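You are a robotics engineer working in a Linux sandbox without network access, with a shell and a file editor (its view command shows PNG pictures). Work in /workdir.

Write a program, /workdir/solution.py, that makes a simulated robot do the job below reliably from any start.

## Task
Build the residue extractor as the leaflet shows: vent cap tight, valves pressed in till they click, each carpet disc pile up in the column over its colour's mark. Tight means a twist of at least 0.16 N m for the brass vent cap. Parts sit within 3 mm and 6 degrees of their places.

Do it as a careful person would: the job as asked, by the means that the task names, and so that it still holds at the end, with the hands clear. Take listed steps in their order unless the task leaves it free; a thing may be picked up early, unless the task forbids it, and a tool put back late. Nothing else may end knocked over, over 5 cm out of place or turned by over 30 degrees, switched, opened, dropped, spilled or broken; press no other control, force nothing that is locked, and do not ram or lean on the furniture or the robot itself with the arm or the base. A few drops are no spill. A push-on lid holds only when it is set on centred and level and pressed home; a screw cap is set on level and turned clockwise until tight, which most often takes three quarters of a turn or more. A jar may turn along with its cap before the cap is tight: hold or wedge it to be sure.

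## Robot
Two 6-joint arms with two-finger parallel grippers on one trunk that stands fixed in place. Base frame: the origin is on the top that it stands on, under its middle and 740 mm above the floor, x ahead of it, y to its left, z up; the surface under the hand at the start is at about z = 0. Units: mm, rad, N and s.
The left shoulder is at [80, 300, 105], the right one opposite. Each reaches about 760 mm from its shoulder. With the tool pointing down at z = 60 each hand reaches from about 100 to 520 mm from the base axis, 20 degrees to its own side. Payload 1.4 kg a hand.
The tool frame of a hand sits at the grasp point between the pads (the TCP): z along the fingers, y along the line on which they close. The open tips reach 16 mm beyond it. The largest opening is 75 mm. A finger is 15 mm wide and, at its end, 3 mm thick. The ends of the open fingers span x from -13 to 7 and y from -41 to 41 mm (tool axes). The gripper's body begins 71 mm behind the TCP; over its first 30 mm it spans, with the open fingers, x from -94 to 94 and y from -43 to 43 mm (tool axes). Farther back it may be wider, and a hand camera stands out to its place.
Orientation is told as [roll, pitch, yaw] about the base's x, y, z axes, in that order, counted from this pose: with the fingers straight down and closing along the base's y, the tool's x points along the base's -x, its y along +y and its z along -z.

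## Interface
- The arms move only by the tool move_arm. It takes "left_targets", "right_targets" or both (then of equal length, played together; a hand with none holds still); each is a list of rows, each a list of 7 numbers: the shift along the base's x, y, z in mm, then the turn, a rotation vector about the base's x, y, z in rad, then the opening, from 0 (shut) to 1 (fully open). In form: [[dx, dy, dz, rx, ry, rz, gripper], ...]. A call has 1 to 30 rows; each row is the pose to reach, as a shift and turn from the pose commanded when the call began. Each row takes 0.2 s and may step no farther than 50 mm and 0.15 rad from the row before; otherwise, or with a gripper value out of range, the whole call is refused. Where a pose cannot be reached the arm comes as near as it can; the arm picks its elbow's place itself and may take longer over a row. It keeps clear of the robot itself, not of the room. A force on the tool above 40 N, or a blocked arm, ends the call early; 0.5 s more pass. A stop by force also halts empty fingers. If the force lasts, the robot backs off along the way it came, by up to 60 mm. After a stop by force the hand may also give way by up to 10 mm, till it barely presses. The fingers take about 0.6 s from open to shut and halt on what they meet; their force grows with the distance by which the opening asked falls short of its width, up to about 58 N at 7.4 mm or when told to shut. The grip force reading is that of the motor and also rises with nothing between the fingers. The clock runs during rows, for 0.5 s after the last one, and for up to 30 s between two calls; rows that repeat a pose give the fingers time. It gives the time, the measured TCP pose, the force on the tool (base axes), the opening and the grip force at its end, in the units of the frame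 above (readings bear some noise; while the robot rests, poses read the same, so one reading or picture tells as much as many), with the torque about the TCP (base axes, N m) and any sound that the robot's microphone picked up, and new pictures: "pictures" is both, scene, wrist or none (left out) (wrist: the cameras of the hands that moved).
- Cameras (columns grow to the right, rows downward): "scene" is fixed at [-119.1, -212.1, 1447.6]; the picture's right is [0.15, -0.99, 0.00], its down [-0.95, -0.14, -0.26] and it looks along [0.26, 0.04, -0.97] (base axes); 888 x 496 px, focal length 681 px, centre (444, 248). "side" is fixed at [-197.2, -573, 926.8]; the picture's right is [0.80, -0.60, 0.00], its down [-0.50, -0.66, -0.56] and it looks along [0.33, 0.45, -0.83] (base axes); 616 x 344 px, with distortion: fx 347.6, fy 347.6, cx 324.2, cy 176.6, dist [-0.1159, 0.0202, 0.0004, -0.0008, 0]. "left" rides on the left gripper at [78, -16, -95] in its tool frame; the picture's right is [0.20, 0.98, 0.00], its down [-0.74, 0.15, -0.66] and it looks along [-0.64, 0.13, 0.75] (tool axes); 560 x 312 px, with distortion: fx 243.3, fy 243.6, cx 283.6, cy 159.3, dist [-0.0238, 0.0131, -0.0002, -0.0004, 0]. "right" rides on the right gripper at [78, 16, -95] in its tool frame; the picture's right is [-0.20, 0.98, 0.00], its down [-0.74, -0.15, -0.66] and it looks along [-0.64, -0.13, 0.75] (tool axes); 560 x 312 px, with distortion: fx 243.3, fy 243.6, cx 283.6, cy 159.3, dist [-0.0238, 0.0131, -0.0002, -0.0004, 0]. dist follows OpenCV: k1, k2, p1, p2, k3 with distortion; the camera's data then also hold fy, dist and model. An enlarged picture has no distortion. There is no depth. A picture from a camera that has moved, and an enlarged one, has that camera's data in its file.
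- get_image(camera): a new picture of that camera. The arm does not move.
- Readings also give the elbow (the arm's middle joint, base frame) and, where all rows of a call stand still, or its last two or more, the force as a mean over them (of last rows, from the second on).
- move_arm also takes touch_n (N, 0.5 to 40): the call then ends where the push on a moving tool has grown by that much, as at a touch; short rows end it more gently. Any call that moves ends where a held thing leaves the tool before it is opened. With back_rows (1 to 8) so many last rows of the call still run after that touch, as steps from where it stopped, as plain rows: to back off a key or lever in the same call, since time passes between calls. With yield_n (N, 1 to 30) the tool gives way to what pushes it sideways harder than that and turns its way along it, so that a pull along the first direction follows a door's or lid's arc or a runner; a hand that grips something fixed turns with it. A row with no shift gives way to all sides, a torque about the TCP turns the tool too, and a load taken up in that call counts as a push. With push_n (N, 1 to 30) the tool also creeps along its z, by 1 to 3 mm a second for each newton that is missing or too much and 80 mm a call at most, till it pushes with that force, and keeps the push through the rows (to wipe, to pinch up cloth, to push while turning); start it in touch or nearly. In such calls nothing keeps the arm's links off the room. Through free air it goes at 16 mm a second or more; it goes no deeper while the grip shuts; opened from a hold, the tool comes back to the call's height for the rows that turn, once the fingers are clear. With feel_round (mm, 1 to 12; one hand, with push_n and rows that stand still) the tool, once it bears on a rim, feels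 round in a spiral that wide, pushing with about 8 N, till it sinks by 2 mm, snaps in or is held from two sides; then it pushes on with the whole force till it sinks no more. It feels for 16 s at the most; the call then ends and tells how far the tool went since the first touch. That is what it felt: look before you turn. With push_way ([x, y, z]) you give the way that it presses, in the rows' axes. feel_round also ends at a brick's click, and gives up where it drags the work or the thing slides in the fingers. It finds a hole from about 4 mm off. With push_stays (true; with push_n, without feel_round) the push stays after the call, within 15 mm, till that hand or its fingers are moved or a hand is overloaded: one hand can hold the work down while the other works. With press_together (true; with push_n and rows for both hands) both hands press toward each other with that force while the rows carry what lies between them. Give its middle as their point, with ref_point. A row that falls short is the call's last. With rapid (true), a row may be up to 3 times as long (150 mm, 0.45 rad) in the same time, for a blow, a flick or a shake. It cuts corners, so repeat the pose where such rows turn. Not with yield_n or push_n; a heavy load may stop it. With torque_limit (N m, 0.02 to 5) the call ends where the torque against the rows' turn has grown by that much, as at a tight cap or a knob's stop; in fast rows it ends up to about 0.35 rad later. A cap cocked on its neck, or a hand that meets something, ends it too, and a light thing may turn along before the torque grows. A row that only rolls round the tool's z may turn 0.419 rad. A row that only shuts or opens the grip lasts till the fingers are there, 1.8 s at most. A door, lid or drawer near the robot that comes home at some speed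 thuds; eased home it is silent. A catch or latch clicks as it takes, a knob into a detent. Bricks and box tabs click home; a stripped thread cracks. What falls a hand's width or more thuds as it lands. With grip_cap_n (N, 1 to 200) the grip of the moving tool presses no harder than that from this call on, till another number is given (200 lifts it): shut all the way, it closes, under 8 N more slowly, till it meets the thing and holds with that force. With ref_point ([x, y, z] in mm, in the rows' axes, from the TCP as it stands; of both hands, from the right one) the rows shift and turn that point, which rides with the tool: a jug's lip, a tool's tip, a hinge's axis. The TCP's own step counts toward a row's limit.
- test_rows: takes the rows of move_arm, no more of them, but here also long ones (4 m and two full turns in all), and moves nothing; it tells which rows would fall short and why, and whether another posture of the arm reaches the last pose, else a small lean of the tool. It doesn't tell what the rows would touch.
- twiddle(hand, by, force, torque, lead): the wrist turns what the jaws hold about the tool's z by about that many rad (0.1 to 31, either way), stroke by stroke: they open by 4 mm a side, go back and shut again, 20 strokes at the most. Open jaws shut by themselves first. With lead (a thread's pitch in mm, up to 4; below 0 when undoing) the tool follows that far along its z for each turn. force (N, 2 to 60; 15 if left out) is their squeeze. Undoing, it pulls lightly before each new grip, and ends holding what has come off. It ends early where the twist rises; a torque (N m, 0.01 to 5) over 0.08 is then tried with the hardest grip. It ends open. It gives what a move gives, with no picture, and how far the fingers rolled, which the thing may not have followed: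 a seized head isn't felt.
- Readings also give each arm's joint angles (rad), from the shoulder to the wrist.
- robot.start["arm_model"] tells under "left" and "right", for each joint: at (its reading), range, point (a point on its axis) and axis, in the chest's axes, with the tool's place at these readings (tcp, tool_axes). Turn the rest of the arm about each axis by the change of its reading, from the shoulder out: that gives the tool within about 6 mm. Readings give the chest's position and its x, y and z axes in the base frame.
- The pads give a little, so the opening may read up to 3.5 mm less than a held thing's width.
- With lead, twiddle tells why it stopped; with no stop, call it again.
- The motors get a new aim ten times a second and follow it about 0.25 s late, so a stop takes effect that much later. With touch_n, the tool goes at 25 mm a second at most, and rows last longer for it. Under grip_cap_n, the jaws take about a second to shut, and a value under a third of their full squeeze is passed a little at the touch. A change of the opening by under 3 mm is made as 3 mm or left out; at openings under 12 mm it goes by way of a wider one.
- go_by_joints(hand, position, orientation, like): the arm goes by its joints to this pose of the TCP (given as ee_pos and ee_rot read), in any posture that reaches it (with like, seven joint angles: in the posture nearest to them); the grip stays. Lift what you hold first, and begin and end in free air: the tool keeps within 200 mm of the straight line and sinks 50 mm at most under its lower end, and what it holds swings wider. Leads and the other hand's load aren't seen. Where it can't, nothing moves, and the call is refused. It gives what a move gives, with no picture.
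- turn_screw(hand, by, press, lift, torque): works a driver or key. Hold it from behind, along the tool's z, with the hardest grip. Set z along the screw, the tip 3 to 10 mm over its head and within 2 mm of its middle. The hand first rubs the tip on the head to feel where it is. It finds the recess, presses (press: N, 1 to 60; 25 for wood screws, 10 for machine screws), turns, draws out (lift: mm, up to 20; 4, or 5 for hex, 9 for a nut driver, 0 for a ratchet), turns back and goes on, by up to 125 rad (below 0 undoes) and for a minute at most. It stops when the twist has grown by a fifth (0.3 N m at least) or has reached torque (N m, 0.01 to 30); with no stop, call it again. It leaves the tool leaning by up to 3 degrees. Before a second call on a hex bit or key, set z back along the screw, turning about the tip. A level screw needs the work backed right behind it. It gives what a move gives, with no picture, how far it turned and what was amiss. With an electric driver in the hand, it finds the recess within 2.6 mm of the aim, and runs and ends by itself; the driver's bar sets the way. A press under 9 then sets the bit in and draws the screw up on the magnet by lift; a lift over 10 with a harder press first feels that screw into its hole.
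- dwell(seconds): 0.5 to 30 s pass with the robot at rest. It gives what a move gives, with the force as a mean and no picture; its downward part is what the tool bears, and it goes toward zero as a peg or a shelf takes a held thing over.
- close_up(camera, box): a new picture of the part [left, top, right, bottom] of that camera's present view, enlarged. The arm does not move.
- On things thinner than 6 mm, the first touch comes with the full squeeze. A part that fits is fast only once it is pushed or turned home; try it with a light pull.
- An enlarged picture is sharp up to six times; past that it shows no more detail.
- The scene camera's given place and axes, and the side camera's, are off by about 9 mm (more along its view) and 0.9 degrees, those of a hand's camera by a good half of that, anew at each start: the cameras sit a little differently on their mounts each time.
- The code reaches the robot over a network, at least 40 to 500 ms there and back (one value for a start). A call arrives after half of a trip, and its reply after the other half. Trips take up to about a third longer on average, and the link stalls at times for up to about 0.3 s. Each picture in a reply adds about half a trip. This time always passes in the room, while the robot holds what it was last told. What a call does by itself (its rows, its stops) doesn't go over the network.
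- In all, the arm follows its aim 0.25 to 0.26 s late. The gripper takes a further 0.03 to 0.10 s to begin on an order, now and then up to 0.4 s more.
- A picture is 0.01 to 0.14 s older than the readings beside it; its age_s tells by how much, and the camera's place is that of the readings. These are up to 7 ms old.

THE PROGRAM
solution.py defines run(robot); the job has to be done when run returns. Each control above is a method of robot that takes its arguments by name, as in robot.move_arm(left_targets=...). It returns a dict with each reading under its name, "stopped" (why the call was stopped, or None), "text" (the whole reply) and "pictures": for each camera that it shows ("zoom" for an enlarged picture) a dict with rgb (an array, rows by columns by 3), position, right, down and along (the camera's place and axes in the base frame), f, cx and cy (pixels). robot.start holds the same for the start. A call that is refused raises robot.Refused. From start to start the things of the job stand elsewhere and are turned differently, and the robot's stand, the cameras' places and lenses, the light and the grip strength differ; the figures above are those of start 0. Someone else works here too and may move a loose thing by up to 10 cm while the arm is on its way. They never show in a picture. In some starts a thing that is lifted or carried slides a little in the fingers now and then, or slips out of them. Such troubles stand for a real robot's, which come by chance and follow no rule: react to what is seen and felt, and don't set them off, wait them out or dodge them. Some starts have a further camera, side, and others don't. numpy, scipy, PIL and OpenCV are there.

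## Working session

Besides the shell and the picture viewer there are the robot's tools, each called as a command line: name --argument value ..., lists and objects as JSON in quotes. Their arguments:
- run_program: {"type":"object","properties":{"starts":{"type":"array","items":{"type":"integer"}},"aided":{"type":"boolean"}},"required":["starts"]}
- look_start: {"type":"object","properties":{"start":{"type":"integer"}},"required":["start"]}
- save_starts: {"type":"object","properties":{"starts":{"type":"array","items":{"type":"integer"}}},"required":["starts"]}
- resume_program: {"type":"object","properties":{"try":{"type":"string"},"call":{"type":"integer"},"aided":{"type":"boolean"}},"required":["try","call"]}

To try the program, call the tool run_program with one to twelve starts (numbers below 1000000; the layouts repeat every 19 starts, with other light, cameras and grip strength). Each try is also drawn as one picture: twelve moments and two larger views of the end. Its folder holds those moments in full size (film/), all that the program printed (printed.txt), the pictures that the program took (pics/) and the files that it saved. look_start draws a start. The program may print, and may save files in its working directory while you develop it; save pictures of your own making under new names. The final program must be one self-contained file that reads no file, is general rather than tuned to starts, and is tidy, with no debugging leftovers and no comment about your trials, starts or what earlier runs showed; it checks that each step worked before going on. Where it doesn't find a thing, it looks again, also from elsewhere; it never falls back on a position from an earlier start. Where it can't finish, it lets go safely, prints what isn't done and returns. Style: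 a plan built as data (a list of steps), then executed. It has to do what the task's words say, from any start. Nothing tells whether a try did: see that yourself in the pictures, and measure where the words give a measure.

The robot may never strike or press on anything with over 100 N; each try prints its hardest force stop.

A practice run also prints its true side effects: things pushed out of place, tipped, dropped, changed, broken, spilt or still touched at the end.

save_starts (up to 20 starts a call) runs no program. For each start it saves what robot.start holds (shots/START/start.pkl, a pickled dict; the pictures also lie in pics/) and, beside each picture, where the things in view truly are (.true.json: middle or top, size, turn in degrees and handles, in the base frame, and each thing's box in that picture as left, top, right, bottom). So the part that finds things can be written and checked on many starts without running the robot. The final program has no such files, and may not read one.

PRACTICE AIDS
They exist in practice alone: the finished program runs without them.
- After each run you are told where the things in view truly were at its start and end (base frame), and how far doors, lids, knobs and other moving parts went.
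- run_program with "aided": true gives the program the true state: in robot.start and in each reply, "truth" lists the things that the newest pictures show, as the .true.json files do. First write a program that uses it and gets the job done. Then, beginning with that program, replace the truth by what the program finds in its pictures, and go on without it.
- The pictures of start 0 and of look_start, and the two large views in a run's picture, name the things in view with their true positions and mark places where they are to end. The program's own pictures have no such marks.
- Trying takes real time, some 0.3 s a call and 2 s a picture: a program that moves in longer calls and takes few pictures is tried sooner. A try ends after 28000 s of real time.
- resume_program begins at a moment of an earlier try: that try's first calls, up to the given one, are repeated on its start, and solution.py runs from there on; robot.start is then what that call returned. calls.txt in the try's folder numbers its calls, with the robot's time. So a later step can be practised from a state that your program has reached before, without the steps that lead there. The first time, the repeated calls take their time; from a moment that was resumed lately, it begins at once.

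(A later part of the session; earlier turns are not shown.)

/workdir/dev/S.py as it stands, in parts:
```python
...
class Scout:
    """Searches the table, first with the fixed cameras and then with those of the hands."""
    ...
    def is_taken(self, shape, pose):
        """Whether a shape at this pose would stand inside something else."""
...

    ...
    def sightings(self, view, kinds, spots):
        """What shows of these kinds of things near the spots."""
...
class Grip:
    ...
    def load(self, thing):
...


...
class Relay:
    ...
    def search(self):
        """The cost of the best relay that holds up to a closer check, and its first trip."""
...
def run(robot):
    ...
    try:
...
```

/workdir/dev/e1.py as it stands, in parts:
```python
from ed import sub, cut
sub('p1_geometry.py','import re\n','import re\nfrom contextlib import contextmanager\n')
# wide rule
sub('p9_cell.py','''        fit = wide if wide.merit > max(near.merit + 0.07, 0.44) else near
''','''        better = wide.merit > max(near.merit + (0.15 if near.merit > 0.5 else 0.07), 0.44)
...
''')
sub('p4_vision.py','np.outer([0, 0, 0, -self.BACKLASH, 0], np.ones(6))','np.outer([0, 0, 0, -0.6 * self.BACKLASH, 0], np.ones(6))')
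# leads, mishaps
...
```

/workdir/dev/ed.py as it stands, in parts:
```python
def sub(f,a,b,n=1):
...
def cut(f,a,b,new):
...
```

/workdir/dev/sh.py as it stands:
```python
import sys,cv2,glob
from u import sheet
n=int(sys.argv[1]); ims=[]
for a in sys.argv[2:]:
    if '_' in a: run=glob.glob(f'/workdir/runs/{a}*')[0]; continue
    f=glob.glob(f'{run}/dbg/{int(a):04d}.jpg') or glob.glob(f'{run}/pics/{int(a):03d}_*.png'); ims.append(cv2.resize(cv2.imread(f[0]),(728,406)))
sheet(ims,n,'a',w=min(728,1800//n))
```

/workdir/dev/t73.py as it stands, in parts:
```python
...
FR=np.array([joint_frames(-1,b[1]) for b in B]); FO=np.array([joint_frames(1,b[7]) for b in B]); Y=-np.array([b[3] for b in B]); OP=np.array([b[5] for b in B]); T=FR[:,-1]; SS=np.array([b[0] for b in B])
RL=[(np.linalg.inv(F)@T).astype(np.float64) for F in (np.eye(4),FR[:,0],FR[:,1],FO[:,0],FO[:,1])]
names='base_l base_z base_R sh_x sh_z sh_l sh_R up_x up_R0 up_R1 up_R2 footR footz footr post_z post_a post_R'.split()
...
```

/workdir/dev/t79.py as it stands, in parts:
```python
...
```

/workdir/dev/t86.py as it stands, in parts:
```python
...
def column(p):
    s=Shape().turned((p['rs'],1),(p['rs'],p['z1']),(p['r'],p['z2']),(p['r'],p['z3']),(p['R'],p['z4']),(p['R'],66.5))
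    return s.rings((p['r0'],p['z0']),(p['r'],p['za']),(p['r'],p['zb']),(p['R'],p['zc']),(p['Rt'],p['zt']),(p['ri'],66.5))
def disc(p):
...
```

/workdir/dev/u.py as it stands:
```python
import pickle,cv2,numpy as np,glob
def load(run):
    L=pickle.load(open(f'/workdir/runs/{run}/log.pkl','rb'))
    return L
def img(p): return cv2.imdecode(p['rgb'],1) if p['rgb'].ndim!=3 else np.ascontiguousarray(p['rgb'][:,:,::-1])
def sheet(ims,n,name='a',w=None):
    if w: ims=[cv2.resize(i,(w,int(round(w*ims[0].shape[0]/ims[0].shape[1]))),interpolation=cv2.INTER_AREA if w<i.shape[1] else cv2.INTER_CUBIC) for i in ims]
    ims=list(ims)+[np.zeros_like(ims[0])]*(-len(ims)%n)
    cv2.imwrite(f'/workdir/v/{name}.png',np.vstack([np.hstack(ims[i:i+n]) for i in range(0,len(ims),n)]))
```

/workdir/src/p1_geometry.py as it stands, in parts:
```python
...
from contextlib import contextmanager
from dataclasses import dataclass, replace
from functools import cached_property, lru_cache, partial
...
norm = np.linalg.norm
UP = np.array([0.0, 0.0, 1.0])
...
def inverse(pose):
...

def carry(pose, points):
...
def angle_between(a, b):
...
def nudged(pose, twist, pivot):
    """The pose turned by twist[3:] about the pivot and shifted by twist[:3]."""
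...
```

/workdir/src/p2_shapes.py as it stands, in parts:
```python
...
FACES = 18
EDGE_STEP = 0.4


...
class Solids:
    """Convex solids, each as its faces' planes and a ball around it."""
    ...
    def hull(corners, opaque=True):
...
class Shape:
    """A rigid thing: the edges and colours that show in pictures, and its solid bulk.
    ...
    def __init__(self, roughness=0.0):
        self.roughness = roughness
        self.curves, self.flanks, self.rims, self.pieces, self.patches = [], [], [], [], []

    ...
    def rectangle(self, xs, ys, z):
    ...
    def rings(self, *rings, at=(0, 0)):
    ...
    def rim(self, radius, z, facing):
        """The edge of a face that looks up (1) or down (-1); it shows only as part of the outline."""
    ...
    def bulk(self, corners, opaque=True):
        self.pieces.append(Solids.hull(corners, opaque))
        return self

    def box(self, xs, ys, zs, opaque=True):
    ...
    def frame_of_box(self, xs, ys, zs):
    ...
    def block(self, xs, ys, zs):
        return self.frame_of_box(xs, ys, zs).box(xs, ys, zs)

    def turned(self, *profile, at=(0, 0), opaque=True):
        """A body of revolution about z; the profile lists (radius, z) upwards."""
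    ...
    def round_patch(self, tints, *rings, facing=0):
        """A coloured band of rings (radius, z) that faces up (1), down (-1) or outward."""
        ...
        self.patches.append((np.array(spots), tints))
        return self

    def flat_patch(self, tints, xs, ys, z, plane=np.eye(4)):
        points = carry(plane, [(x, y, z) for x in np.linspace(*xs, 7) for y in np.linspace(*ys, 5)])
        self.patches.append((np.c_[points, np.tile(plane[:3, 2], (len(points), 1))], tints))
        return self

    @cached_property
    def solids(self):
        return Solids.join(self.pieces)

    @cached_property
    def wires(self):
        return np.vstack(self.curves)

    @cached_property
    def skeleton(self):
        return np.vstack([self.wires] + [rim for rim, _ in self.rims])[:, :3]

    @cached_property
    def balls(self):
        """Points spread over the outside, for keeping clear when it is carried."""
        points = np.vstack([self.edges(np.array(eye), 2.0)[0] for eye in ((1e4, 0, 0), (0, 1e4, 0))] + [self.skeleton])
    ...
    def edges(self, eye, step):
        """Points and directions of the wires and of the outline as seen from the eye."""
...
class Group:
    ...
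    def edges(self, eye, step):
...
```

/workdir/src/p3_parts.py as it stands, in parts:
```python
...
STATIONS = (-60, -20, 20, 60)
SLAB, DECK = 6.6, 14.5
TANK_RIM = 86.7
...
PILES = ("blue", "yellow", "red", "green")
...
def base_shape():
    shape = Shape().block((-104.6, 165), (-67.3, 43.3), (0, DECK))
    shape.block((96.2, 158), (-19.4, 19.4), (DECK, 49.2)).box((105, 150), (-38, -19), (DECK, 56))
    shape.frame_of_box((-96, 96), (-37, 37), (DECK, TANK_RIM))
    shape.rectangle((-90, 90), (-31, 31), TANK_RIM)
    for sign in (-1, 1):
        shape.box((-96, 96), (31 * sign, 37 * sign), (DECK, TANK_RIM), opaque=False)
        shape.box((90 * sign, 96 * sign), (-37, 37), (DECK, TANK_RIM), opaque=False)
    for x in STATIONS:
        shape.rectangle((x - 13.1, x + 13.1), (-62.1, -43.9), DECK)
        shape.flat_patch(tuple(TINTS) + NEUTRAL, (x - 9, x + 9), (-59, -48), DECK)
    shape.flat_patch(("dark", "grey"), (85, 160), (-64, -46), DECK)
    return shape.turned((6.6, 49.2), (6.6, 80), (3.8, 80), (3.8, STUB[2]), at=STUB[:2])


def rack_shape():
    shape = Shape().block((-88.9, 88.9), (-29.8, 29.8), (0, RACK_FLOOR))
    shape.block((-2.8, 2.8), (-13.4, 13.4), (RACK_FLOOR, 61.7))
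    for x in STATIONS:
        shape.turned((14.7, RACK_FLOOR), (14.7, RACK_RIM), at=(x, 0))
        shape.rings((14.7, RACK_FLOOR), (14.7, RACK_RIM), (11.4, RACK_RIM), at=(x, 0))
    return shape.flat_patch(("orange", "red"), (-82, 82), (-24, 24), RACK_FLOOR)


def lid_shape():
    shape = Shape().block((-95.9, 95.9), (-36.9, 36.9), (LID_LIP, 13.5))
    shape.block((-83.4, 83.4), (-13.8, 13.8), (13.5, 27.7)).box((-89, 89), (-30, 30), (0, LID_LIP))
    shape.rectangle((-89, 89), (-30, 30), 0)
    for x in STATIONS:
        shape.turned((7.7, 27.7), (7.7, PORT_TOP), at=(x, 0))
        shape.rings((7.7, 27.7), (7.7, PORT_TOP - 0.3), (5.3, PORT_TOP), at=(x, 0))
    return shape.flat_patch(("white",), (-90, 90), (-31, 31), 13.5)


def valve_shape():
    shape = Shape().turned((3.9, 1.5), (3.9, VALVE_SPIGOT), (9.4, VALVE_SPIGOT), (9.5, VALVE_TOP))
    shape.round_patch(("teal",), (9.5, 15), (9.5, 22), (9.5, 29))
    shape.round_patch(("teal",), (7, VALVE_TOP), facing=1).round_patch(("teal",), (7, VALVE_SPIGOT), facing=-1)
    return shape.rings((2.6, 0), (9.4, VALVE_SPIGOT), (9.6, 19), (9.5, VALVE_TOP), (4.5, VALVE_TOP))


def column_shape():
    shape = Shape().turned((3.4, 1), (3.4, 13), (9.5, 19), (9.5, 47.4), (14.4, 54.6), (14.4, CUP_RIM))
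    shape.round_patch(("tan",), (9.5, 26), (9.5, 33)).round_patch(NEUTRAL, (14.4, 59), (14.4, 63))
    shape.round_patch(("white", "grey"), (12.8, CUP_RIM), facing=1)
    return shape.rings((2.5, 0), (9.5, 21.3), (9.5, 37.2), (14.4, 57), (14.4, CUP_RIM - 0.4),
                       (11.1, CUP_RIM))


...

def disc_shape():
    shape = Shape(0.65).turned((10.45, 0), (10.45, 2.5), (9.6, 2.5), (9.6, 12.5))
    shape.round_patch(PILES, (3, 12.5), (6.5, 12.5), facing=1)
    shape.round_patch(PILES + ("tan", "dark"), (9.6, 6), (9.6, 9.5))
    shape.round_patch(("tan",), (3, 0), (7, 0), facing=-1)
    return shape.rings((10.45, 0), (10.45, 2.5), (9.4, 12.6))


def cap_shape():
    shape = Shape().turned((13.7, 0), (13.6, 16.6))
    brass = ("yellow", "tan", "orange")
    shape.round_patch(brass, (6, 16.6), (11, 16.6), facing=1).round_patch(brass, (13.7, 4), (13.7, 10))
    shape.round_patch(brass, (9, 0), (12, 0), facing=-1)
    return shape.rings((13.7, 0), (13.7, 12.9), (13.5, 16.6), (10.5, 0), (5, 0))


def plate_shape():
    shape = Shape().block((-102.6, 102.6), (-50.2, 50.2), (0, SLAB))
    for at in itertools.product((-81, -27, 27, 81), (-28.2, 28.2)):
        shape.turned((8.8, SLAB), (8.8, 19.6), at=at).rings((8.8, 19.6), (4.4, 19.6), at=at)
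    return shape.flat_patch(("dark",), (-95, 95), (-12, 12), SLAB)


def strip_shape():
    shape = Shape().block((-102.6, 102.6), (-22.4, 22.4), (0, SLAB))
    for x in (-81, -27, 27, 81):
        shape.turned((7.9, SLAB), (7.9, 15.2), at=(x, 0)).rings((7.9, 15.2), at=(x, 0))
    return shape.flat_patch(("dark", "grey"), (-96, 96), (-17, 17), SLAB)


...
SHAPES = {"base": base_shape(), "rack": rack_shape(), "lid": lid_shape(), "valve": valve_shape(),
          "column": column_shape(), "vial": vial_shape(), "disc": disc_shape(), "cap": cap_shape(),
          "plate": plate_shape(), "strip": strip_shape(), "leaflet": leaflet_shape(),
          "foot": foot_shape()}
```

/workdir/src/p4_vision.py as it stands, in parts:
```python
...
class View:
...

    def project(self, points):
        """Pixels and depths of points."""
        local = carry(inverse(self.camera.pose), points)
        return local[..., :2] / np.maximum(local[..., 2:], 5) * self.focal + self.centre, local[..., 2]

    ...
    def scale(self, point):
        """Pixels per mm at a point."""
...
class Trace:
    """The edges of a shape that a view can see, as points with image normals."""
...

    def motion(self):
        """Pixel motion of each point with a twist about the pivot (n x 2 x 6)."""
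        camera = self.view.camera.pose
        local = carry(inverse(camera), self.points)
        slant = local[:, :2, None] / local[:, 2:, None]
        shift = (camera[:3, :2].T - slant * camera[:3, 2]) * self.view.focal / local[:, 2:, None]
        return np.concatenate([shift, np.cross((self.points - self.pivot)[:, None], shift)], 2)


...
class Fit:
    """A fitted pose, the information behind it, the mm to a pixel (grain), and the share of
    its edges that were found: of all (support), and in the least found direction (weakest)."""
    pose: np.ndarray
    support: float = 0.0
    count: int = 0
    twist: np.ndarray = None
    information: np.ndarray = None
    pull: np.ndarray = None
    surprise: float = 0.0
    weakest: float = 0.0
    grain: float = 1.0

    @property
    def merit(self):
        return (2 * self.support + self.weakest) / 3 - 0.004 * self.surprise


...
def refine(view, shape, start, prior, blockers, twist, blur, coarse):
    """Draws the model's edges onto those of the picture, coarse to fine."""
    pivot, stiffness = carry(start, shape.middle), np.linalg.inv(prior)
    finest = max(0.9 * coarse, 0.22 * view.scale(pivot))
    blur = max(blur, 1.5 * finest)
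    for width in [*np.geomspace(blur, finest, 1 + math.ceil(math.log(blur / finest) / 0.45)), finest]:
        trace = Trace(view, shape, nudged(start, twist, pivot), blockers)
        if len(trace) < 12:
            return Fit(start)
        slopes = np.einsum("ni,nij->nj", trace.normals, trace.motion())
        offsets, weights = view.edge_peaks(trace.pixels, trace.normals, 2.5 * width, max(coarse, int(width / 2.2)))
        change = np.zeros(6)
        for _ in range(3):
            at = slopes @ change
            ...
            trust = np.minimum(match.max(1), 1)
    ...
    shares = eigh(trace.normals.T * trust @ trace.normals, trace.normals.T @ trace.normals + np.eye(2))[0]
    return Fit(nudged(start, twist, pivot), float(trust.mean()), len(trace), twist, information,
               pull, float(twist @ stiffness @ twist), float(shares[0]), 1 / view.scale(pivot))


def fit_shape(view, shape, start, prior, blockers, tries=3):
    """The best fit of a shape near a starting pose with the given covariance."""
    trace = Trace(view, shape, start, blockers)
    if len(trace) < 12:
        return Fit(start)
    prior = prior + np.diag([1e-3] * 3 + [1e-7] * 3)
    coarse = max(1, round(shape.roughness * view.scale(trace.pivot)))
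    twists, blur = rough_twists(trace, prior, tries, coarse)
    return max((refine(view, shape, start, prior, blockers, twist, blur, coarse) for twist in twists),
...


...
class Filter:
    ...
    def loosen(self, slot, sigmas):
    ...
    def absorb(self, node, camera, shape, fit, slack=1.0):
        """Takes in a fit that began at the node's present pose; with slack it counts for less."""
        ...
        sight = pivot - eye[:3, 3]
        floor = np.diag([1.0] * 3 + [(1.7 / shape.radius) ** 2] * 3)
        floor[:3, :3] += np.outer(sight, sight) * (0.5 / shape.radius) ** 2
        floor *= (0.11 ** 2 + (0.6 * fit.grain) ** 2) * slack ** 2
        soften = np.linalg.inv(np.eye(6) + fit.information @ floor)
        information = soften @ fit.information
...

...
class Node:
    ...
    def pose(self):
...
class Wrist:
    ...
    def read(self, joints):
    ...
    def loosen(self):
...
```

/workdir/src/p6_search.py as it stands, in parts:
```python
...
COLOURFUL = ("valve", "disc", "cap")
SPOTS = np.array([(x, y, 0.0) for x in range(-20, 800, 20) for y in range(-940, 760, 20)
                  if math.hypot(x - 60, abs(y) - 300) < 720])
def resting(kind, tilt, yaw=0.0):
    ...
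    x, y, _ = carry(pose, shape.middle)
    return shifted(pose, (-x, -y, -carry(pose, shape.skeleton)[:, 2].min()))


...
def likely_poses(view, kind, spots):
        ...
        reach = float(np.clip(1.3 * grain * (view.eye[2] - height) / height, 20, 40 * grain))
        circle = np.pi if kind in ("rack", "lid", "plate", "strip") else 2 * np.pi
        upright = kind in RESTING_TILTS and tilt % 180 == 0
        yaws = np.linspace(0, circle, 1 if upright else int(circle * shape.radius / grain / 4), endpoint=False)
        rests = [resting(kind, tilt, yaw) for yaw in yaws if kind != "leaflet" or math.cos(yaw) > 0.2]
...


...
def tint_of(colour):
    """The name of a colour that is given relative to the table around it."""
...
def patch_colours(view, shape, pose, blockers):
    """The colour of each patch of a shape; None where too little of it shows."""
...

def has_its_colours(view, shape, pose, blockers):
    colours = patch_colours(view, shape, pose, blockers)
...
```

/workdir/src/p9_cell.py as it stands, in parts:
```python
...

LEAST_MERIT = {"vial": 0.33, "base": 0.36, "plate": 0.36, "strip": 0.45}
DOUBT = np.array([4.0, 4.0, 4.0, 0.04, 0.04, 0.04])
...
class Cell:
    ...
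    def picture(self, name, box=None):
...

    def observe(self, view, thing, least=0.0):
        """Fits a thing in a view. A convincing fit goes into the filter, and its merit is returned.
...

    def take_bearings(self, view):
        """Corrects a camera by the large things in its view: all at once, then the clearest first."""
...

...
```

View /workdir/v/a.png

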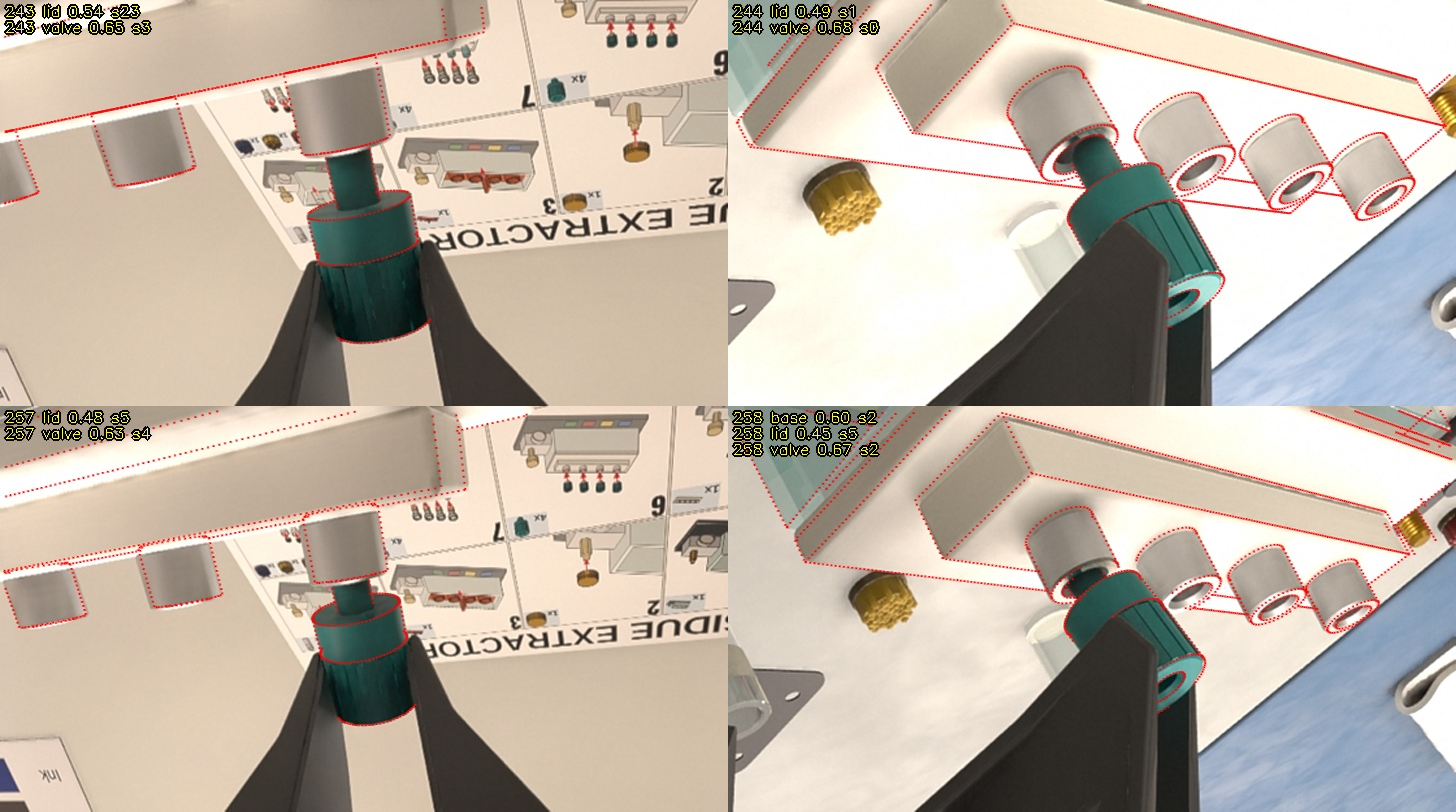

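```bash
cd /workdir/dev; python t79.py 024_start231 left 272 326 | cut -c1-130; grep -E "^\[(27[2-9]|28[0-9]|30[0-9]|31[0-5]) .*(fit|FIT|steer|placing)" ../runs/024_start231/out.txt | cut -c1-130 | head -60; python - <<'E'
import pickle
L=pickle.load(open('/workdir/runs/024_start231/log.pkl','rb'))
for i,(m,k,r) in enumerate(L[:60]):
    if m=='go_by_joints': print(i,L[i-1][2].get('time_s'),r['time_s'],r['text'][:100])
E
```

```text
q [0.72, 0.21, 2.45, -1.21, 0.73, 0.11]
272 4 aim [ -0.5   1.2 -11.7] [-0.6  0.4  0.3] dq [  0  39  26 -82  11  16] dp [-0.8  1.6 -9.2] F [-0.8 -1.1 -1.3] op 17.5 []
273 2 aim [-0.2  2.  -9.5] [-0.7  0.4  0.7] dq [  0  23  28 -82  11  16] dp [-0.9  2.7 -3.5] F [0.5 0.3 1.1] op 17.5 []
274 2 aim [ -0.1   2.5 -10.5] [-0.6 -0.3  0.7] dq [ -2  23  29 -82  11  -3] dp [ 0.1  3.1 -4.1] F [-0.9 -0.1 -0.4] op 17.5 []
275 2 aim [ -0.2   3.  -10.4] [-0.4  0.4  0.8] dq [ -4  23  29 -77  11   7] dp [-0.4  3.4 -4.9] F [-0.2 -0.6  0.1] op 17.5 []
278 2 aim [ -1.6   2.2 -11.9] [-0.2  0.5  0.6] dq [  2  23  29 -77  11   7] dp [-2.2  2.2 -5.1] F [ 0.3 -0.6 -2.3] op 17.5 []
281 6 aim [ -0.9   1.6 -20.7] [0.6 1.5 0.5] dq [  2  44  29 -84  12   6] dp [ -0.9   1.7 -12.2] F [ 0.4 -0.7 -0.2] op 17.5 []
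284 4 aim [ -0.3   1.8 -14. ] [0.3 1.1 0.7] dq [  0  23  22 -64  12   7] dp [-0.5  1.9 -5.2] F [-0.4 -1.1 -0.7] op 17.5 []
287 2 aim [ -1.1   2.  -13.2] [0.3 1.  0.3] dq [  2  23  22 -52   7   7] dp [-1.6  1.8 -7.6] F [ 0.5 -0.8 -1.8] op 17.5 []
288 4 aim [ -2.7   2.5 -12. ] [-0.7 -0.8  0.2] dq [  2  35  40 -94   7   0] dp [ -3.4   3.2 -10.5] F [-0.6 -0.3 -1. ] op 17.5 []
289 2 aim [ -2.7   2.8 -11.3] [-1.  -1.3  0.3] dq [   2   35   40 -117    9   -3] dp [-2.7  3.2 -5.9] F [ 0.6 -0.2 -3.1] op 17.5 [
292 2 aim [ -2.6   1.9 -11.9] [-1.  -1.2  0.3] dq [   2   37   38 -117    9   -1] dp [-2.4  2.8 -6.8] F [-0.8  0.7 -0.5] op 17.5 [
293 2 aim [ -3.3   1.4 -11.1] [-1.1 -0.4  0.1] dq [   0   37   38 -117    7   14] dp [-2.4  3.  -6.3] F [ 0.   0.8 -1.5] op 17.5 [
294 4 aim [ -2.8   1.5 -11.3] [-1.4 -0.2  0. ] dq [   0   53   38 -124    9   18] dp [ -2.3   2.3 -10.7] F [ 1.1 -0.9 -1.8] op 17.
295 2 aim [-3.   1.5 -9.7] [-1.4 -0.6  0.1] dq [   0   39   38 -125    7   18] dp [-2.4  3.1 -4.6] F [ 0.  -0.4  0.1] op 17.5 []
296 2 aim [ -2.6   1.8 -10.6] [-1.3 -0.5  0.1] dq [   2   39   38 -124    9   18] dp [-2.9  2.7 -5.2] F [-0.3 -0.2 -1.1] op 17.5 [
297 2 aim [ -2.8   1.5 -12.2] [-1.  -0.7  0.2] dq [   2   37   38 -113    9    2] dp [-2.8  2.5 -6.4] F [ 0.3  1.2 -2.8] op 17.5 [
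298 2 aim [ -3.3   1.7 -10.8] [-1.  -1.3  0.2] dq [   2   32   38 -108    9   -5] dp [-2.5  2.9 -5.8] F [ 0.5 -0.3 -1.7] op 17.5 [
301 2 aim [ -3.8   1.  -11.5] [-1.1 -1.3  0.1] dq [   5   40   38 -120    9   -3] dp [-3.1  1.9 -6.7] F [ 0.9 -0.4  0. ] op 17.5 [
304 6 aim [ -3.4   0.4 -19.2] [-0.3 -0.5 -0. ] dq [   5   54   38 -122   11   -5] dp [ -2.8   1.1 -11.4] F [ 0.7  0.1 -2.5] op 17.
307 4 aim [ -3.6   0.3 -11. ] [-0.6 -0.8  0.1] dq [  5  16  33 -98  12  -5] dp [-3.6  1.9  0.2] F [-1.2  1.1  1.2] op 17.5 []
310 2 aim [ -5.7   0.5 -11. ] [-0.6 -0.3 -0.4] dq [  5  32  33 -98   2   7] dp [-5.1  1.6 -6.5] F [-0.2 -0.4 -1.3] op 17.5 []
313 6 aim [ -4.8   0.2 -18.1] [ 0.   0.4 -0.4] dq [  7  44  33 -98   4   7] dp [ -4.7   0.9 -10.9] F [-1.   0.9 -0.3] op 17.5 []
316 4 aim [ -5.1  -0.  -10.5] [-0.3  0.1 -0.3] dq [  7  16  22 -77   4   7] dp [-4.2  0.3  0.3] F [-0.3  0.   1.2] op 17.5 []
319 4 aim [ -3.4  -0.4 -11.1] [0.3 0.  0. ] dq [  7  21  22 -49   7  -7] dp [-3.3  0.4 -7.2] F [ 0.5  1.  -1.5] op 17.5 []
320 2 aim [ -3.1  -0.4 -10.6] [ 0.3 -0.7  0. ] dq [  7  18  22 -49   5 -19] dp [-2.9  0.6 -6.2] F [ 0.1 -1.  -1.5] op 17.5 []
321 2 aim [ -3.3   0.1 -10.4] [ 0.5 -0.8  0. ] dq [  7  12  22 -36   5 -26] dp [-3.1  1.  -5.8] F [ 0.9 -1.  -2.3] op 17.5 []
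324 6 aim [ -2.8  -0.5 -18.6] [ 1.3  0.1 -0. ] dq [  7  26  22 -38   7 -26] dp [ -2.5   0.5 -11.2] F [ 0.5  1.2 -0.2] op 17.5 []
[275 465s]     steer [-0.5  1.7 -6.1] [-1.6 -0.3  0. ] -> [-0.1  0.2  0.9] in 4
[277 465s]       NOFIT left base m 0.30/0.43 n 101 sur 10 6.1px [-2.6  1.3 -6.3  0.8  1.  -0.1]
[277 465s]       NOFIT left lid m 0.28/0.35 n 50 sur 9 4.8px [-1.4 -1.2 -3.2  0.3  0.5 -0.3]
[277 465s]       fit right lid m 0.41/0.47 n 240 sur 1 3.9px [ 0.1  0.3  0.   0.2  0.  -0.1]
[277 465s]       fit right valve m 0.64/0.67 n 199 sur 5 4.2px [1.7 1.4 1.9 0.  0.3 0.3]
[277 465s]     placing valve aside 1.98 lean 0.35 depth -3.89 seen [lid valve]
[278 468s]     steer [-1.8 -1.  -0.9] [-0.6 -0.2 -0. ] -> [ 0.3  0.3 -0.6] in 1
[280 468s]       fit left base m 0.50/0.55 n 52 sur 11 6.1px [-0.3 -0.9 -1.7  0.2  0.3 -0.1]
[280 468s]       NOFIT left lid m 0.31/0.31 n 54 sur 2 4.8px [ 0.2 -0.  -0.3 -0.1  0.2  0.2]
[280 468s]       fit right lid m 0.46/0.46 n 258 sur 5 3.8px [ 0.1 -0.2  0.   0.1 -0.3 -0.2]
[280 468s]       fit right valve m 0.63/0.64 n 188 sur 1 4.1px [ 0.5  0.2 -0.6  0.3  0.3  0.1]
[280 468s]     placing valve aside 0.63 lean 0.46 depth -4.29 seen [lid valve base]
[283 471s]       fit left base m 0.60/0.56 n 36 sur 3 6.3px [ 3.  -1.   0.8 -0.1 -0.2  0.3]
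[283 471s]       NOFIT left lid m 0.23/0.46 n 46 sur 0 5.1px [ 0.4  0.5 -1.1  0.1  0.1  0.1]
[283 471s]       fit right lid m 0.40/0.48 WIDE n 178 sur 1 4.2px [ 3.9  0.  -2.6  0.2  0.4  0.1]
[283 471s]       fit right valve m 0.66/0.66 n 198 sur 1 4.4px [ 0.7 -0.4  1.3 -0.   0.  -0.1]
[283 471s]     placing valve aside 2.91 lean 1.32 depth 0.73 seen [lid valve base]
[286 474s]       fit left lid m 0.40/0.44 n 67 sur 8 3.9px [-2.9  0.6  1.2 -0.   0.  -0.2]
[286 474s]       fit right lid m 0.43/0.54 WIDE n 233 sur 1 3.1px [-2.2  0.3  1.3  0.4 -1.   0.3]
[286 474s]       fit right valve m 0.67/0.66 n 140 sur 0 3.4px [-0.2 -0.1  0.7 -0.2 -0.2  0. ]
[286 474s]     placing valve aside 1.53 lean 0.99 depth -4.34 seen [lid valve]
[289 480s]     steer [-1.6  0.3 -1.3] [-0.7 -1.2  0. ] -> [-0.2  0.2 -1.3] in 3
[300 491s]       NOFIT left lid m 0.22/0.32 n 46 sur 2 4.8px [ 0.1 -0.8 -0.7 -0.3  0.2  0.2]
[300 491s]       fit right lid m 0.46/0.45 n 238 sur 0 3.8px [ 0.1  0.   0.2  0.1 -0.   0. ]
[300 491s]       fit right valve m 0.62/0.63 n 194 sur 3 4.1px [0.6 1.2 0.2 0.1 0.  0.2]
[300 491s]     placing valve aside 1.25 lean 0.46 depth -3.63 seen [lid valve]
[301 493s]     steer [-0.9 -0.8 -0.6] [-0.1  0.1 -0. ] -> [-0.2  0.3  0.5] in 1
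[303 493s]       NOFIT left lid m 0.28/0.35 n 40 sur 8 4.9px [-1.4  1.4  1.9  0.4  0.2  0.5]
[303 493s]       fit right lid m 0.47/0.45 n 235 sur 0 3.9px [-0.  -0.  -0.  -0.  -0.  -0.1]
[303 493s]       fit right valve m 0.63/0.64 n 202 sur 1 4.2px [ 0.1  0.3  0.3 -0.1 -0.   0. ]
[303 493s]     placing valve aside 0.34 lean 0.55 depth -2.72 seen [lid valve]
[306 497s]       fit left lid m 0.44/0.61 n 39 sur 8 5.1px [-2.9  1.3  1.2  0.5  0.6 -0.7]
[306 497s]       fit right lid m 0.45/0.43 n 196 sur 0 4.1px [-0.1  0.   0.  -0.  -0.1 -0. ]
[306 497s]       fit right valve m 0.62/0.65 n 185 sur 2 4.3px [-0.7  1.   0.1  0.1  0.  -0.1]
[306 497s]     placing valve aside 2.39 lean 0.50 depth 2.63 seen [lid valve]
[309 500s]       fit left base m 0.39/0.34 n 77 sur 5 4.9px [-2.  -0.1 -1.8  0.3  0.4 -0.3]
[309 500s]       NOFIT left lid m 0.34/0.42 n 60 sur 1 3.9px [-0.2 -0.6  0.3 -0.   0.1 -0. ]
[309 500s]       fit right lid m 0.56/0.58 n 250 sur 1 3.0px [ 0.2 -0.1  0.2 -0.1 -0.  -0.1]
[309 500s]       fit right valve m 0.63/0.64 n 131 sur 2 3.2px [-0.9  0.  -1.1  0.  -0.1 -0.1]
[309 500s]     placing valve aside 1.93 lean 1.58 depth -9.41 seen [lid valve base]
[310 502s]     steer [-2.  -0.3 -6.4] [0.4 1.1 0. ] -> [ 0.  -0.   0.6] in 1
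[312 502s]       fit left base m 0.45/0.30 n 45 sur 1 6.2px [ 0.6 -0.2  0.1 -0.  -0.   0.1]
[312 502s]       fit left lid m 0.40/0.47 n 46 sur 3 4.9px [-0.3 -0.2  1.4  0.1  0.1 -0. ]
[312 502s]       fit right lid m 0.47/0.44 n 226 sur 1 3.9px [ 0.1 -0.2  0.1 -0.  -0.1 -0. ]
[312 502s]       fit right valve m 0.62/0.64 n 201 sur 1 4.2px [-0.5 -0.1  0.7 -0.   0.3 -0.1]
[312 502s]     placing valve aside 0.58 lean 0.06 depth -2.40 seen [lid valve base]
[315 506s]       fit left base m 0.40/0.33 n 33 sur 1 6.5px [ 2.8 -0.   2.  -0.2 -0.3  0.3]
[315 506s]       NOFIT left lid m 0.33/0.51 n 52 sur 9 5.1px [ 1.7 -0.4 -2.7  0.2  0.5  0.1]
[315 506s]       fit right lid m 0.39/0.48 WIDE n 163 sur 2 4.1px [ 3.3 -0.  -1.6  1.3  0.8  1.4]
[315 506s]       fit right valve m 0.63/0.65 n 183 sur 2 4.4px [ 0.3  0.9  2.1 -0.2  0.1 -0. ]
[315 506s]     placing valve aside 4.14 lean 0.39 depth 0.33 seen [lid valve base]
0 1531.7 10.5 time_s: 10.5
left_ee_pos: [399.8, 291.7, 114.9]
left_ee_rot: [-0.024, -0.002, 0.007]
left_force: [0.
2 14.0 15.2 time_s: 15.2
left_ee_pos: [204.7, 483.6, 165.0]
left_ee_rot: [0.016, -0.637, 0.897]
left_force: [0.2
```

```bash
cd /workdir/dev; python sh.py 3 024_start231 270 271 276 279 280 282 283 314 315
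```

```text
(no output)
```

View /workdir/v/a.png

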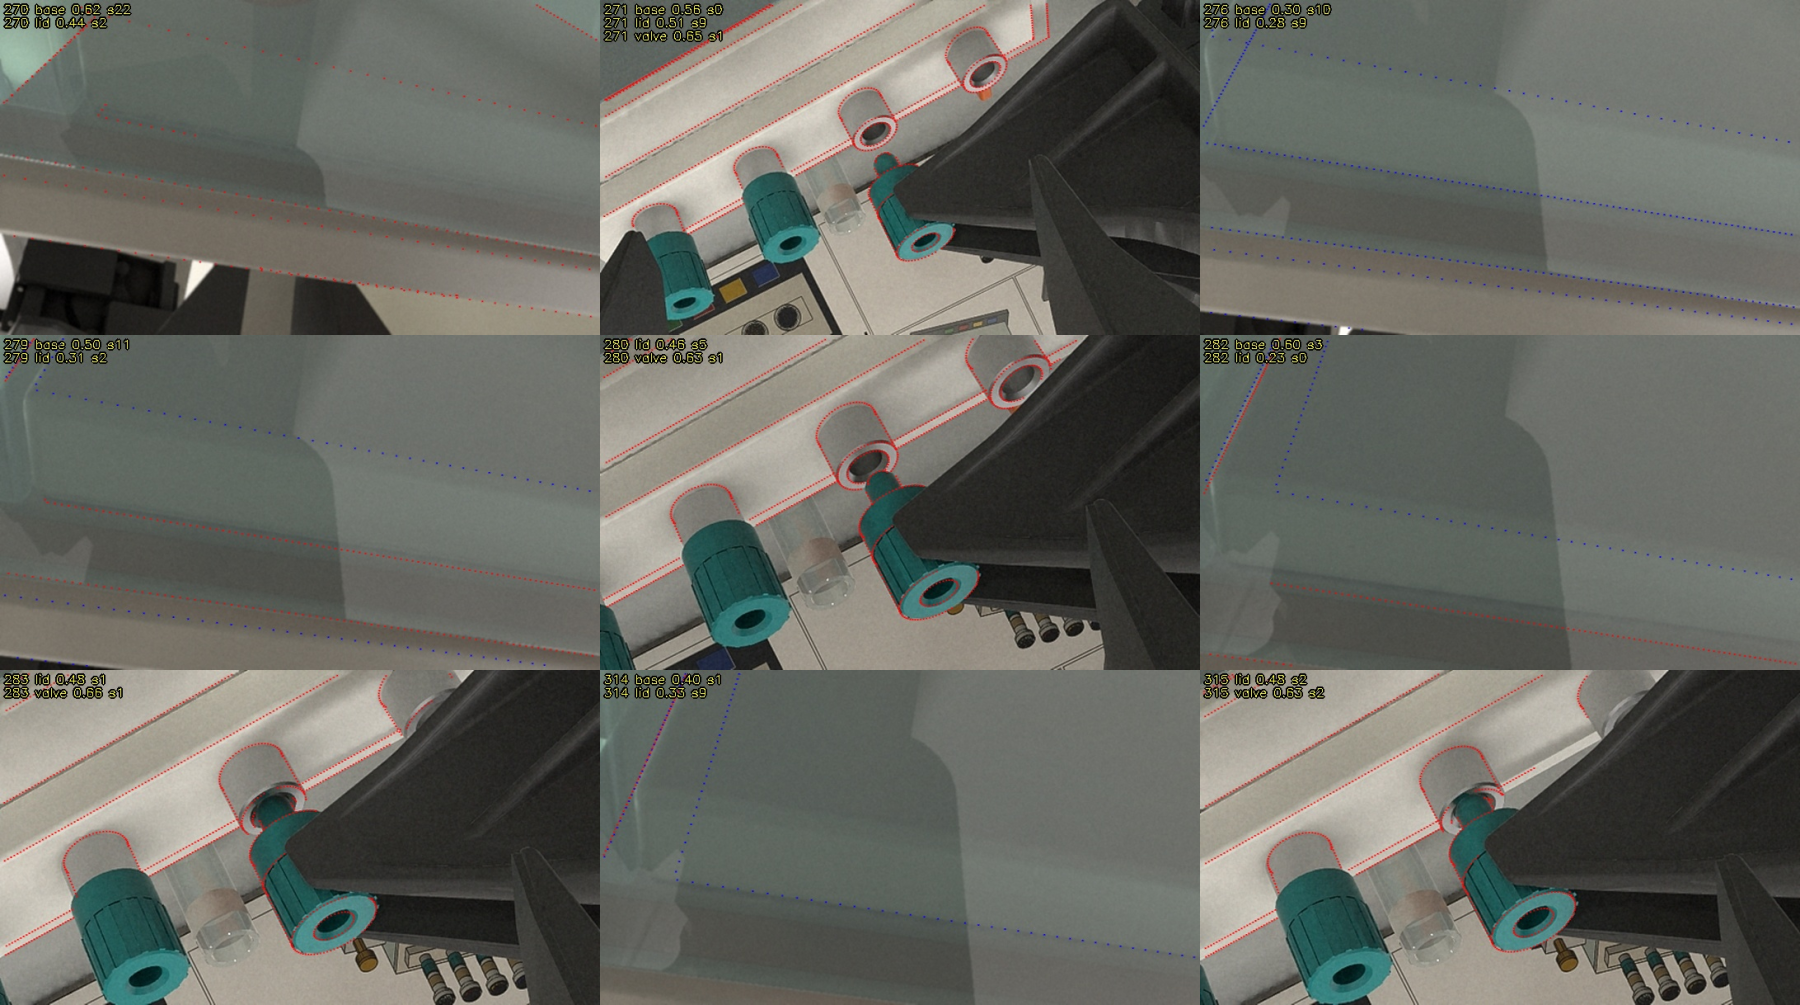

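```bash
cd /workdir/dev; python - <<'E'
from ed import sub,cut
# shapes
sub('p2_shapes.py','self.curves, self.flanks, self.rims, self.pieces, self.patches = [], [], [], [], []','self.curves, self.flanks, self.rims, self.patches = [], [], [], []\n        self.pieces, self.corners = [], []')
sub('p2_shapes.py','''        self.pieces.append(Solids.hull(corners, opaque))
''','''        self.pieces.append(Solids.hull(corners, opaque))
        self.corners += list(corners)
''')
sub('p2_shapes.py','''        return self.frame_of_box(xs, ys, zs).box(xs, ys, zs)
''','''        """A box with its edges; where it stands on the table, the lowest ones show a little above it."""
        return self.frame_of_box(xs, ys, (zs[0] or SOLE, zs[1])).box(xs, ys, zs)
''')
sub('p2_shapes.py','EDGE_STEP = 0.4\n','EDGE_STEP, SOLE = 0.4, 1.2\n')
sub('p6_search.py','carry(pose, shape.skeleton)','carry(pose, shape.corners)')
sub('p6_search.py','circle = np.pi if','period = np.pi if')
sub('p6_search.py','np.linspace(0, circle, 1 if upright else int(circle *','np.linspace(0, period, 1 if upright else int(period *')
cut('p3_parts.py','SLAB, DECK =','\nTINTS','''SLAB, DECK = 7.9, 16.2
TANK_RIM = 88.0
STUB = (140.0, 0.0, 92.7)
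RACK_FLOOR, RACK_RIM = 3.7, 25.7
LID_LIP, LID_PLATE, LID_RIDGE, PORT_TOP = 7.9, 13.9, 28.2, 41.0
VALVE_SPIGOT, VALVE_TOP = 11.0, 34.0
CUP_FLOOR, CUP_RIM = 58.1, 67.0
''')
sub('p3_parts.py','(-104.6, 165), (-67.3, 43.3)','(-104, 165), (-67.5, 43.3)')
sub('p3_parts.py','(DECK, 49.2)).box((105, 150), (-38, -19), (DECK, 56))','(DECK, 50.5)).box((105, 150), (-38, -19), (DECK, 57.3))')
sub('p3_parts.py','(6.6, 49.2), (6.6, 80), (3.8, 80)','(6.6, 50.5), (6.6, 81.3), (3.8, 81.3)')
sub('p3_parts.py','(RACK_FLOOR, 61.7)','(RACK_FLOOR, 62)')
sub('p3_parts.py','(14.7, RACK_RIM), (11.4, RACK_RIM)','(14.3, RACK_RIM), (11.4, RACK_RIM)')
cut('p3_parts.py','def lid_shape','def valve_shape','''def lid_shape():
    shape = Shape().block((-95.9, 95.9), (-36.9, 36.9), (LID_LIP, LID_PLATE))
    shape.block((-83.4, 83.4), (-13.8, 13.8), (LID_PLATE, LID_RIDGE))
    shape.box((-89, 89), (-30, 30), (0, LID_LIP)).rectangle((-89, 89), (-30, 30), 0)
    for x in STATIONS:
        shape.turned((7.8, LID_RIDGE), (7.8, PORT_TOP), at=(x, 0))
        shape.rings((7.8, LID_RIDGE), (7.7, PORT_TOP - 0.3), (5.3, PORT_TOP), at=(x, 0))
    return shape.flat_patch(("white",), (-90, 90), (-31, 31), LID_PLATE)


''')
sub('p3_parts.py','(4.5, VALVE_TOP))','(4.9, VALVE_TOP))')
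sub('p3_parts.py','''(2.5, 0), (9.5, 21.3), (9.5, 37.2), (14.4, 57), (14.4, CUP_RIM - 0.4),
                       (11.1, CUP_RIM))''','''(3, 0), (9.5, 21.3), (9.5, 37.5), (14.4, CUP_FLOOR), (14.4, CUP_RIM), (11.2, CUP_RIM))''')
cut('p3_parts.py','def disc_shape','def cap_shape','''def disc_shape():
    shape = Shape(0.65).turned((10.5, 0), (10.5, 3), (9.7, 3), (9.7, 12)).box((-6, 6), (-6, 6), (12, 13), opaque=False)
    shape.round_patch(PILES, (3, 12), (6.5, 12), facing=1)
    shape.round_patch(PILES + ("tan", "dark"), (9.7, 6), (9.7, 9.5))
    shape.round_patch(("tan",), (3, 0), (7, 0), facing=-1)
    return shape.rings((9.7, 3)).rim(10.5, 0, -1).rim(10.5, 3, 1).rim(9.4, 12, 1)


''')
sub('p3_parts.py','(8.8, 19.6), at=at).rings((8.8, 19.6), (4.4, 19.6)','(8.8, 20.9), at=at).rings((8.8, 20.9), (4.4, 20.9)')
sub('p3_parts.py','(7.9, 15.2), at=(x, 0)).rings((7.9, 15.2)','(7.9, 16.5), at=(x, 0)).rings((7.9, 16.5)')
sub('p1_geometry.py','from dataclasses','from copy import copy\nfrom dataclasses')
sub('p4_vision.py','''    def project(self, points):''','''    @cached_property
    def flattened(self):
        """The view with its light and shade all but evened out, so that colours make the edges."""
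        flat = copy(self)
        flat.smooth, flat.levels = self.smooth * (120 / (self.smooth.mean(2, keepdims=True) + 12)) ** 0.8, {}
        return flat

    def project(self, points):''')
sub('p4_vision.py','''    coarse = max(1, round(shape.roughness * view.scale(trace.pivot)))
''','''    coarse = max(1, round(shape.roughness * view.scale(trace.pivot)))
''')
sub('p4_vision.py','''    trace = Trace(view, shape, start, blockers)
    if len(trace) < 12:
        return Fit(start)
    prior''','''    view = view.flattened if shape.roughness else view
    trace = Trace(view, shape, start, blockers)
    if len(trace) < 12:
        return Fit(start)
    prior''')
sub('p4_vision.py','''    """A fitted pose, the information behind it, the mm to a pixel (grain), and the share of
    its edges that were found: of all (support), and in the least found direction (weakest)."""''','''    """A fitted pose, the information behind it, the mm to a pixel (grain), the spread of its edges,
    and the share of them that were found: of all (support), and in the least found direction (weakest)."""''')
sub('p4_vision.py','    grain: float = 1.0\n','    grain: float = 1.0\n    spread: float = 1.0\n')
sub('p4_vision.py','''    return Fit(nudged(start, twist, pivot), float(trust.mean()), len(trace), twist, information,
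               pull, float(twist @ stiffness @ twist), float(shares[0]), 1 / view.scale(pivot))''','''    grain = 1 / view.scale(pivot)
    return Fit(nudged(start, twist, pivot), float(trust.mean()), len(trace), twist, information, pull,
               float(twist @ stiffness @ twist), float(shares[0]), grain, norm(trace.pixels.std(0)) * grain)''')
cut('p4_vision.py','        floor = np.diag([1.0] * 3','        soften =','''        blur = math.hypot(0.11, 0.6 * fit.grain) * slack
        floor = np.diag([blur ** 2] * 3 + [(1.2 * blur / fit.spread) ** 2] * 3)
        floor[:3, :3] += np.outer(sight, sight) * ((0.5 * blur / fit.spread) ** 2 + 0.005 ** 2)
''')
sub('p4_vision.py','''    def motion(self):''','''    def offset(self, move):
        """How far, in mm and on average, a move of the shape shifts its edges in the picture."""
        shifts = self.view.project(carry(move, self.points))[0] - self.pixels
        return np.abs((shifts * self.normals).sum(1)).mean() / self.view.scale(self.pivot)

    def motion(self):''')
cut('p6_search.py','def has_its_colours',None,'''def colour_checks(view, shape, pose, blockers):
    """For each patch of a shape that shows, whether it has the right colour."""
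    colours = patch_colours(view, shape, pose, blockers)
    return [tint_of(colour) in tints for colour, (_, tints) in zip(colours, shape.patches) if colour is not None]


def has_its_colours(view, shape, pose, blockers):
    return set(colour_checks(view, shape, pose, blockers)) == {True}
''')
cut('p9_cell.py','    def observe(self','    def take_bearings','''    def convinces(self, view, thing, fit, least):
        if fit.merit < max(least, LEAST_MERIT.get(thing.kind, 0.4)) or fit.surprise > 45:
            return False
        if thing.kind == "disc":
            return fit.count >= 15 and all(colour_checks(view, thing.shape, fit.pose, self.blockers(view, [thing])))
        return fit.count >= 25

    def overrules(self, view, thing, wide, near):
        """Whether a wider search has found a thing clearly better, and elsewhere in the picture."""
        if wide.merit < max(near.merit + (0.15 if near.merit > 0.5 else 0.07), 0.44):
            return False
        blockers = self.blockers(view, [thing])
        if thing.kind in COLOURFUL and not all(colour_checks(view, thing.shape, wide.pose, blockers)):
            return False
        return ((thing.small or wide.weakest > 0.35 and wide.count >= 60)
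                and Trace(view, thing.shape, wide.pose, blockers).offset(near.pose @ inverse(wide.pose)) > 0.7)

    def observe(self, view, thing, least=0.0):
        """Fits a thing in a view. A convincing fit goes into the filter, and its merit is returned.
        If a wider search overrules it, the filter was too sure of itself."""
        near, wide = self.fit(view, thing), self.fit(view, thing, 1.0)
        fit = wide if self.overrules(view, thing, wide, near) else near
        if not self.convinces(view, thing, fit, least):
            return 0.0
        if fit is wide:
            self.filter.loosen(thing.slot, np.minimum(thing.sigmas, DOUBT))
            if view.camera.parent:
                view.camera.parent.loosen()
        self.filter.absorb(thing, view.camera, thing.shape, fit)
        thing.sights = thing.sights[-12:] + [view.eye - thing.centre]
        return fit.merit

''')
sub('p9_cell.py','"strip": 0.45}','"strip": 0.45, "lid": 0.35}')
sub('/workdir/dev/d1.py',"('image','smooth','levels','dbg')","('image','smooth','levels','dbg','flattened')")
E
python build.py; sed -i "s/column=dict(rs=3.4.*/column=dict(rs=3.4,z1=13,r=9.5,z2=19,z3=47.4,R=14.4,z4=54.6,r0=3,z0=0,za=21.3,zb=37.5,zc=58.1,Rt=14.4,zt=67,ri=11.2,zi=67),/; s/(p\['R'\],66.5))/(p['R'],p['zt']))/; s/(p\['ri'\],66.5))/(p['ri'],p['zi']))/" t86.py; (python t86.py column > t86.out 2>&1 &); cat > t91.py <<'E'
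# disc search on the stored tiles of the scene camera: old pictures, present code
from d1 import *
import re,sys
def run_one(run):
    T=[t for t in truth_of(int(run.split('start')[1])) if 'disc' in t['name']]; res=[]
    txt=open(rundir(run)+'/out.txt').read(); end=int(re.search(r'\[(\d+) \d+s\] =====',txt)[1])
    for f in sorted(glob.glob(rundir(run)+'/snap/*.pkl')):
        n=int(f[-8:-4])
        if n>end: break
        c,v=snap(run,n)
        if v.focal<1.5*c.lenses[v.name].focal or (v.name=='scene')!=(sys.argv[1]=='scene'): continue
        c.things=[t for t in c.things if t.kind!='disc']; sc=Scout(c)
        for x in S.Scout.sightings(sc,v,['disc'],SPOTS):
            p=carry(x.pose,SHAPES['disc'].middle); t=min(T,key=lambda t:norm(p[:2]-t['centre'][:2])); d=norm(p[:2]-t['centre'][:2])
            if not sc.is_taken(SHAPES['disc'],x.pose): res.append((t['name'].split()[0]+f"/{t['tilt']}" if d<22 else f'FALSE{p[:2].round()}',x.merit,np.degrees(angle_between(x.pose[:3,2],UP))))
    out={}
    for k,m,a in res: out[k]=max(out.get(k,(0,0)),(round(m,2),round(a)))
    return run,{k:v for k,v in sorted(out.items()) if v[0]>0.4 or 'F' not in k}
S.say=lambda *a:None
import d1; d1.say=S.say
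if sys.argv[2]=='flat':
    _o=S.overhead; S.overhead=lambda *a:_o(*a).flattened
for d in sorted(glob.glob('/workdir/runs/024*')): print(*run_one(d.split('/')[-1]),flush=True)
E
time python t91.py scene plain 2>&1 | sed 's/np.float64//g'; cat t86.out
```

```text
024_start228 {'FALSE[ 276. -542.]': (0.42, 89), 'FALSE[ 548. -542.]': (0.43, 89), 'blue/0': (0.68, 0), 'green/0': (0.71, 0), 'red/0': (0.7, 0), 'yellow/27': (0.65, 7)}
024_start229 {'FALSE[361. 333.]': (0.46, 0), 'FALSE[362. 333.]': (0.45, 0), 'blue/0': (0.67, 0), 'green/0': (0.72, 0), 'red/0': (0.72, 0), 'yellow/0': (0.7, 0)}
024_start231 {'FALSE[ 189. -416.]': (0.44, 86), 'FALSE[ 379. -410.]': (0.41, 82), 'blue/180': (0.8, 180), 'green/0': (0.81, 2), 'red/0': (0.75, 0), 'yellow/0': (0.79, 0)}
024_start232 {'FALSE[245. 107.]': (0.54, 180), 'blue/0': (0.72, 0), 'green/0': (0.77, 0), 'red/0': (0.65, 0), 'yellow/0': (0.81, 0)}
Traceback (most recent call last):
  File "/workdir/dev/t91.py", line 23, in <module>
    for d in sorted(glob.glob('/workdir/runs/024*')): print(*run_one(d.split('/')[-1]),flush=True)
                                                             ~~~~~~~^^^^^^^^^^^^^^^^^^
  File "/workdir/dev/t91.py", line 6, in run_one
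    txt=open(rundir(run)+'/out.txt').read(); end=int(re.search(r'\[(\d+) \d+s\] =====',txt)[1])
                                                     ~~~~~~~~~~~~~~~~~~~~~~~~~~~~~~~~~~~~~~^^^
TypeError: 'NoneType' object is not subscriptable
real	0m36.720s
user	0m37.196s
sys	0m0.696s
```

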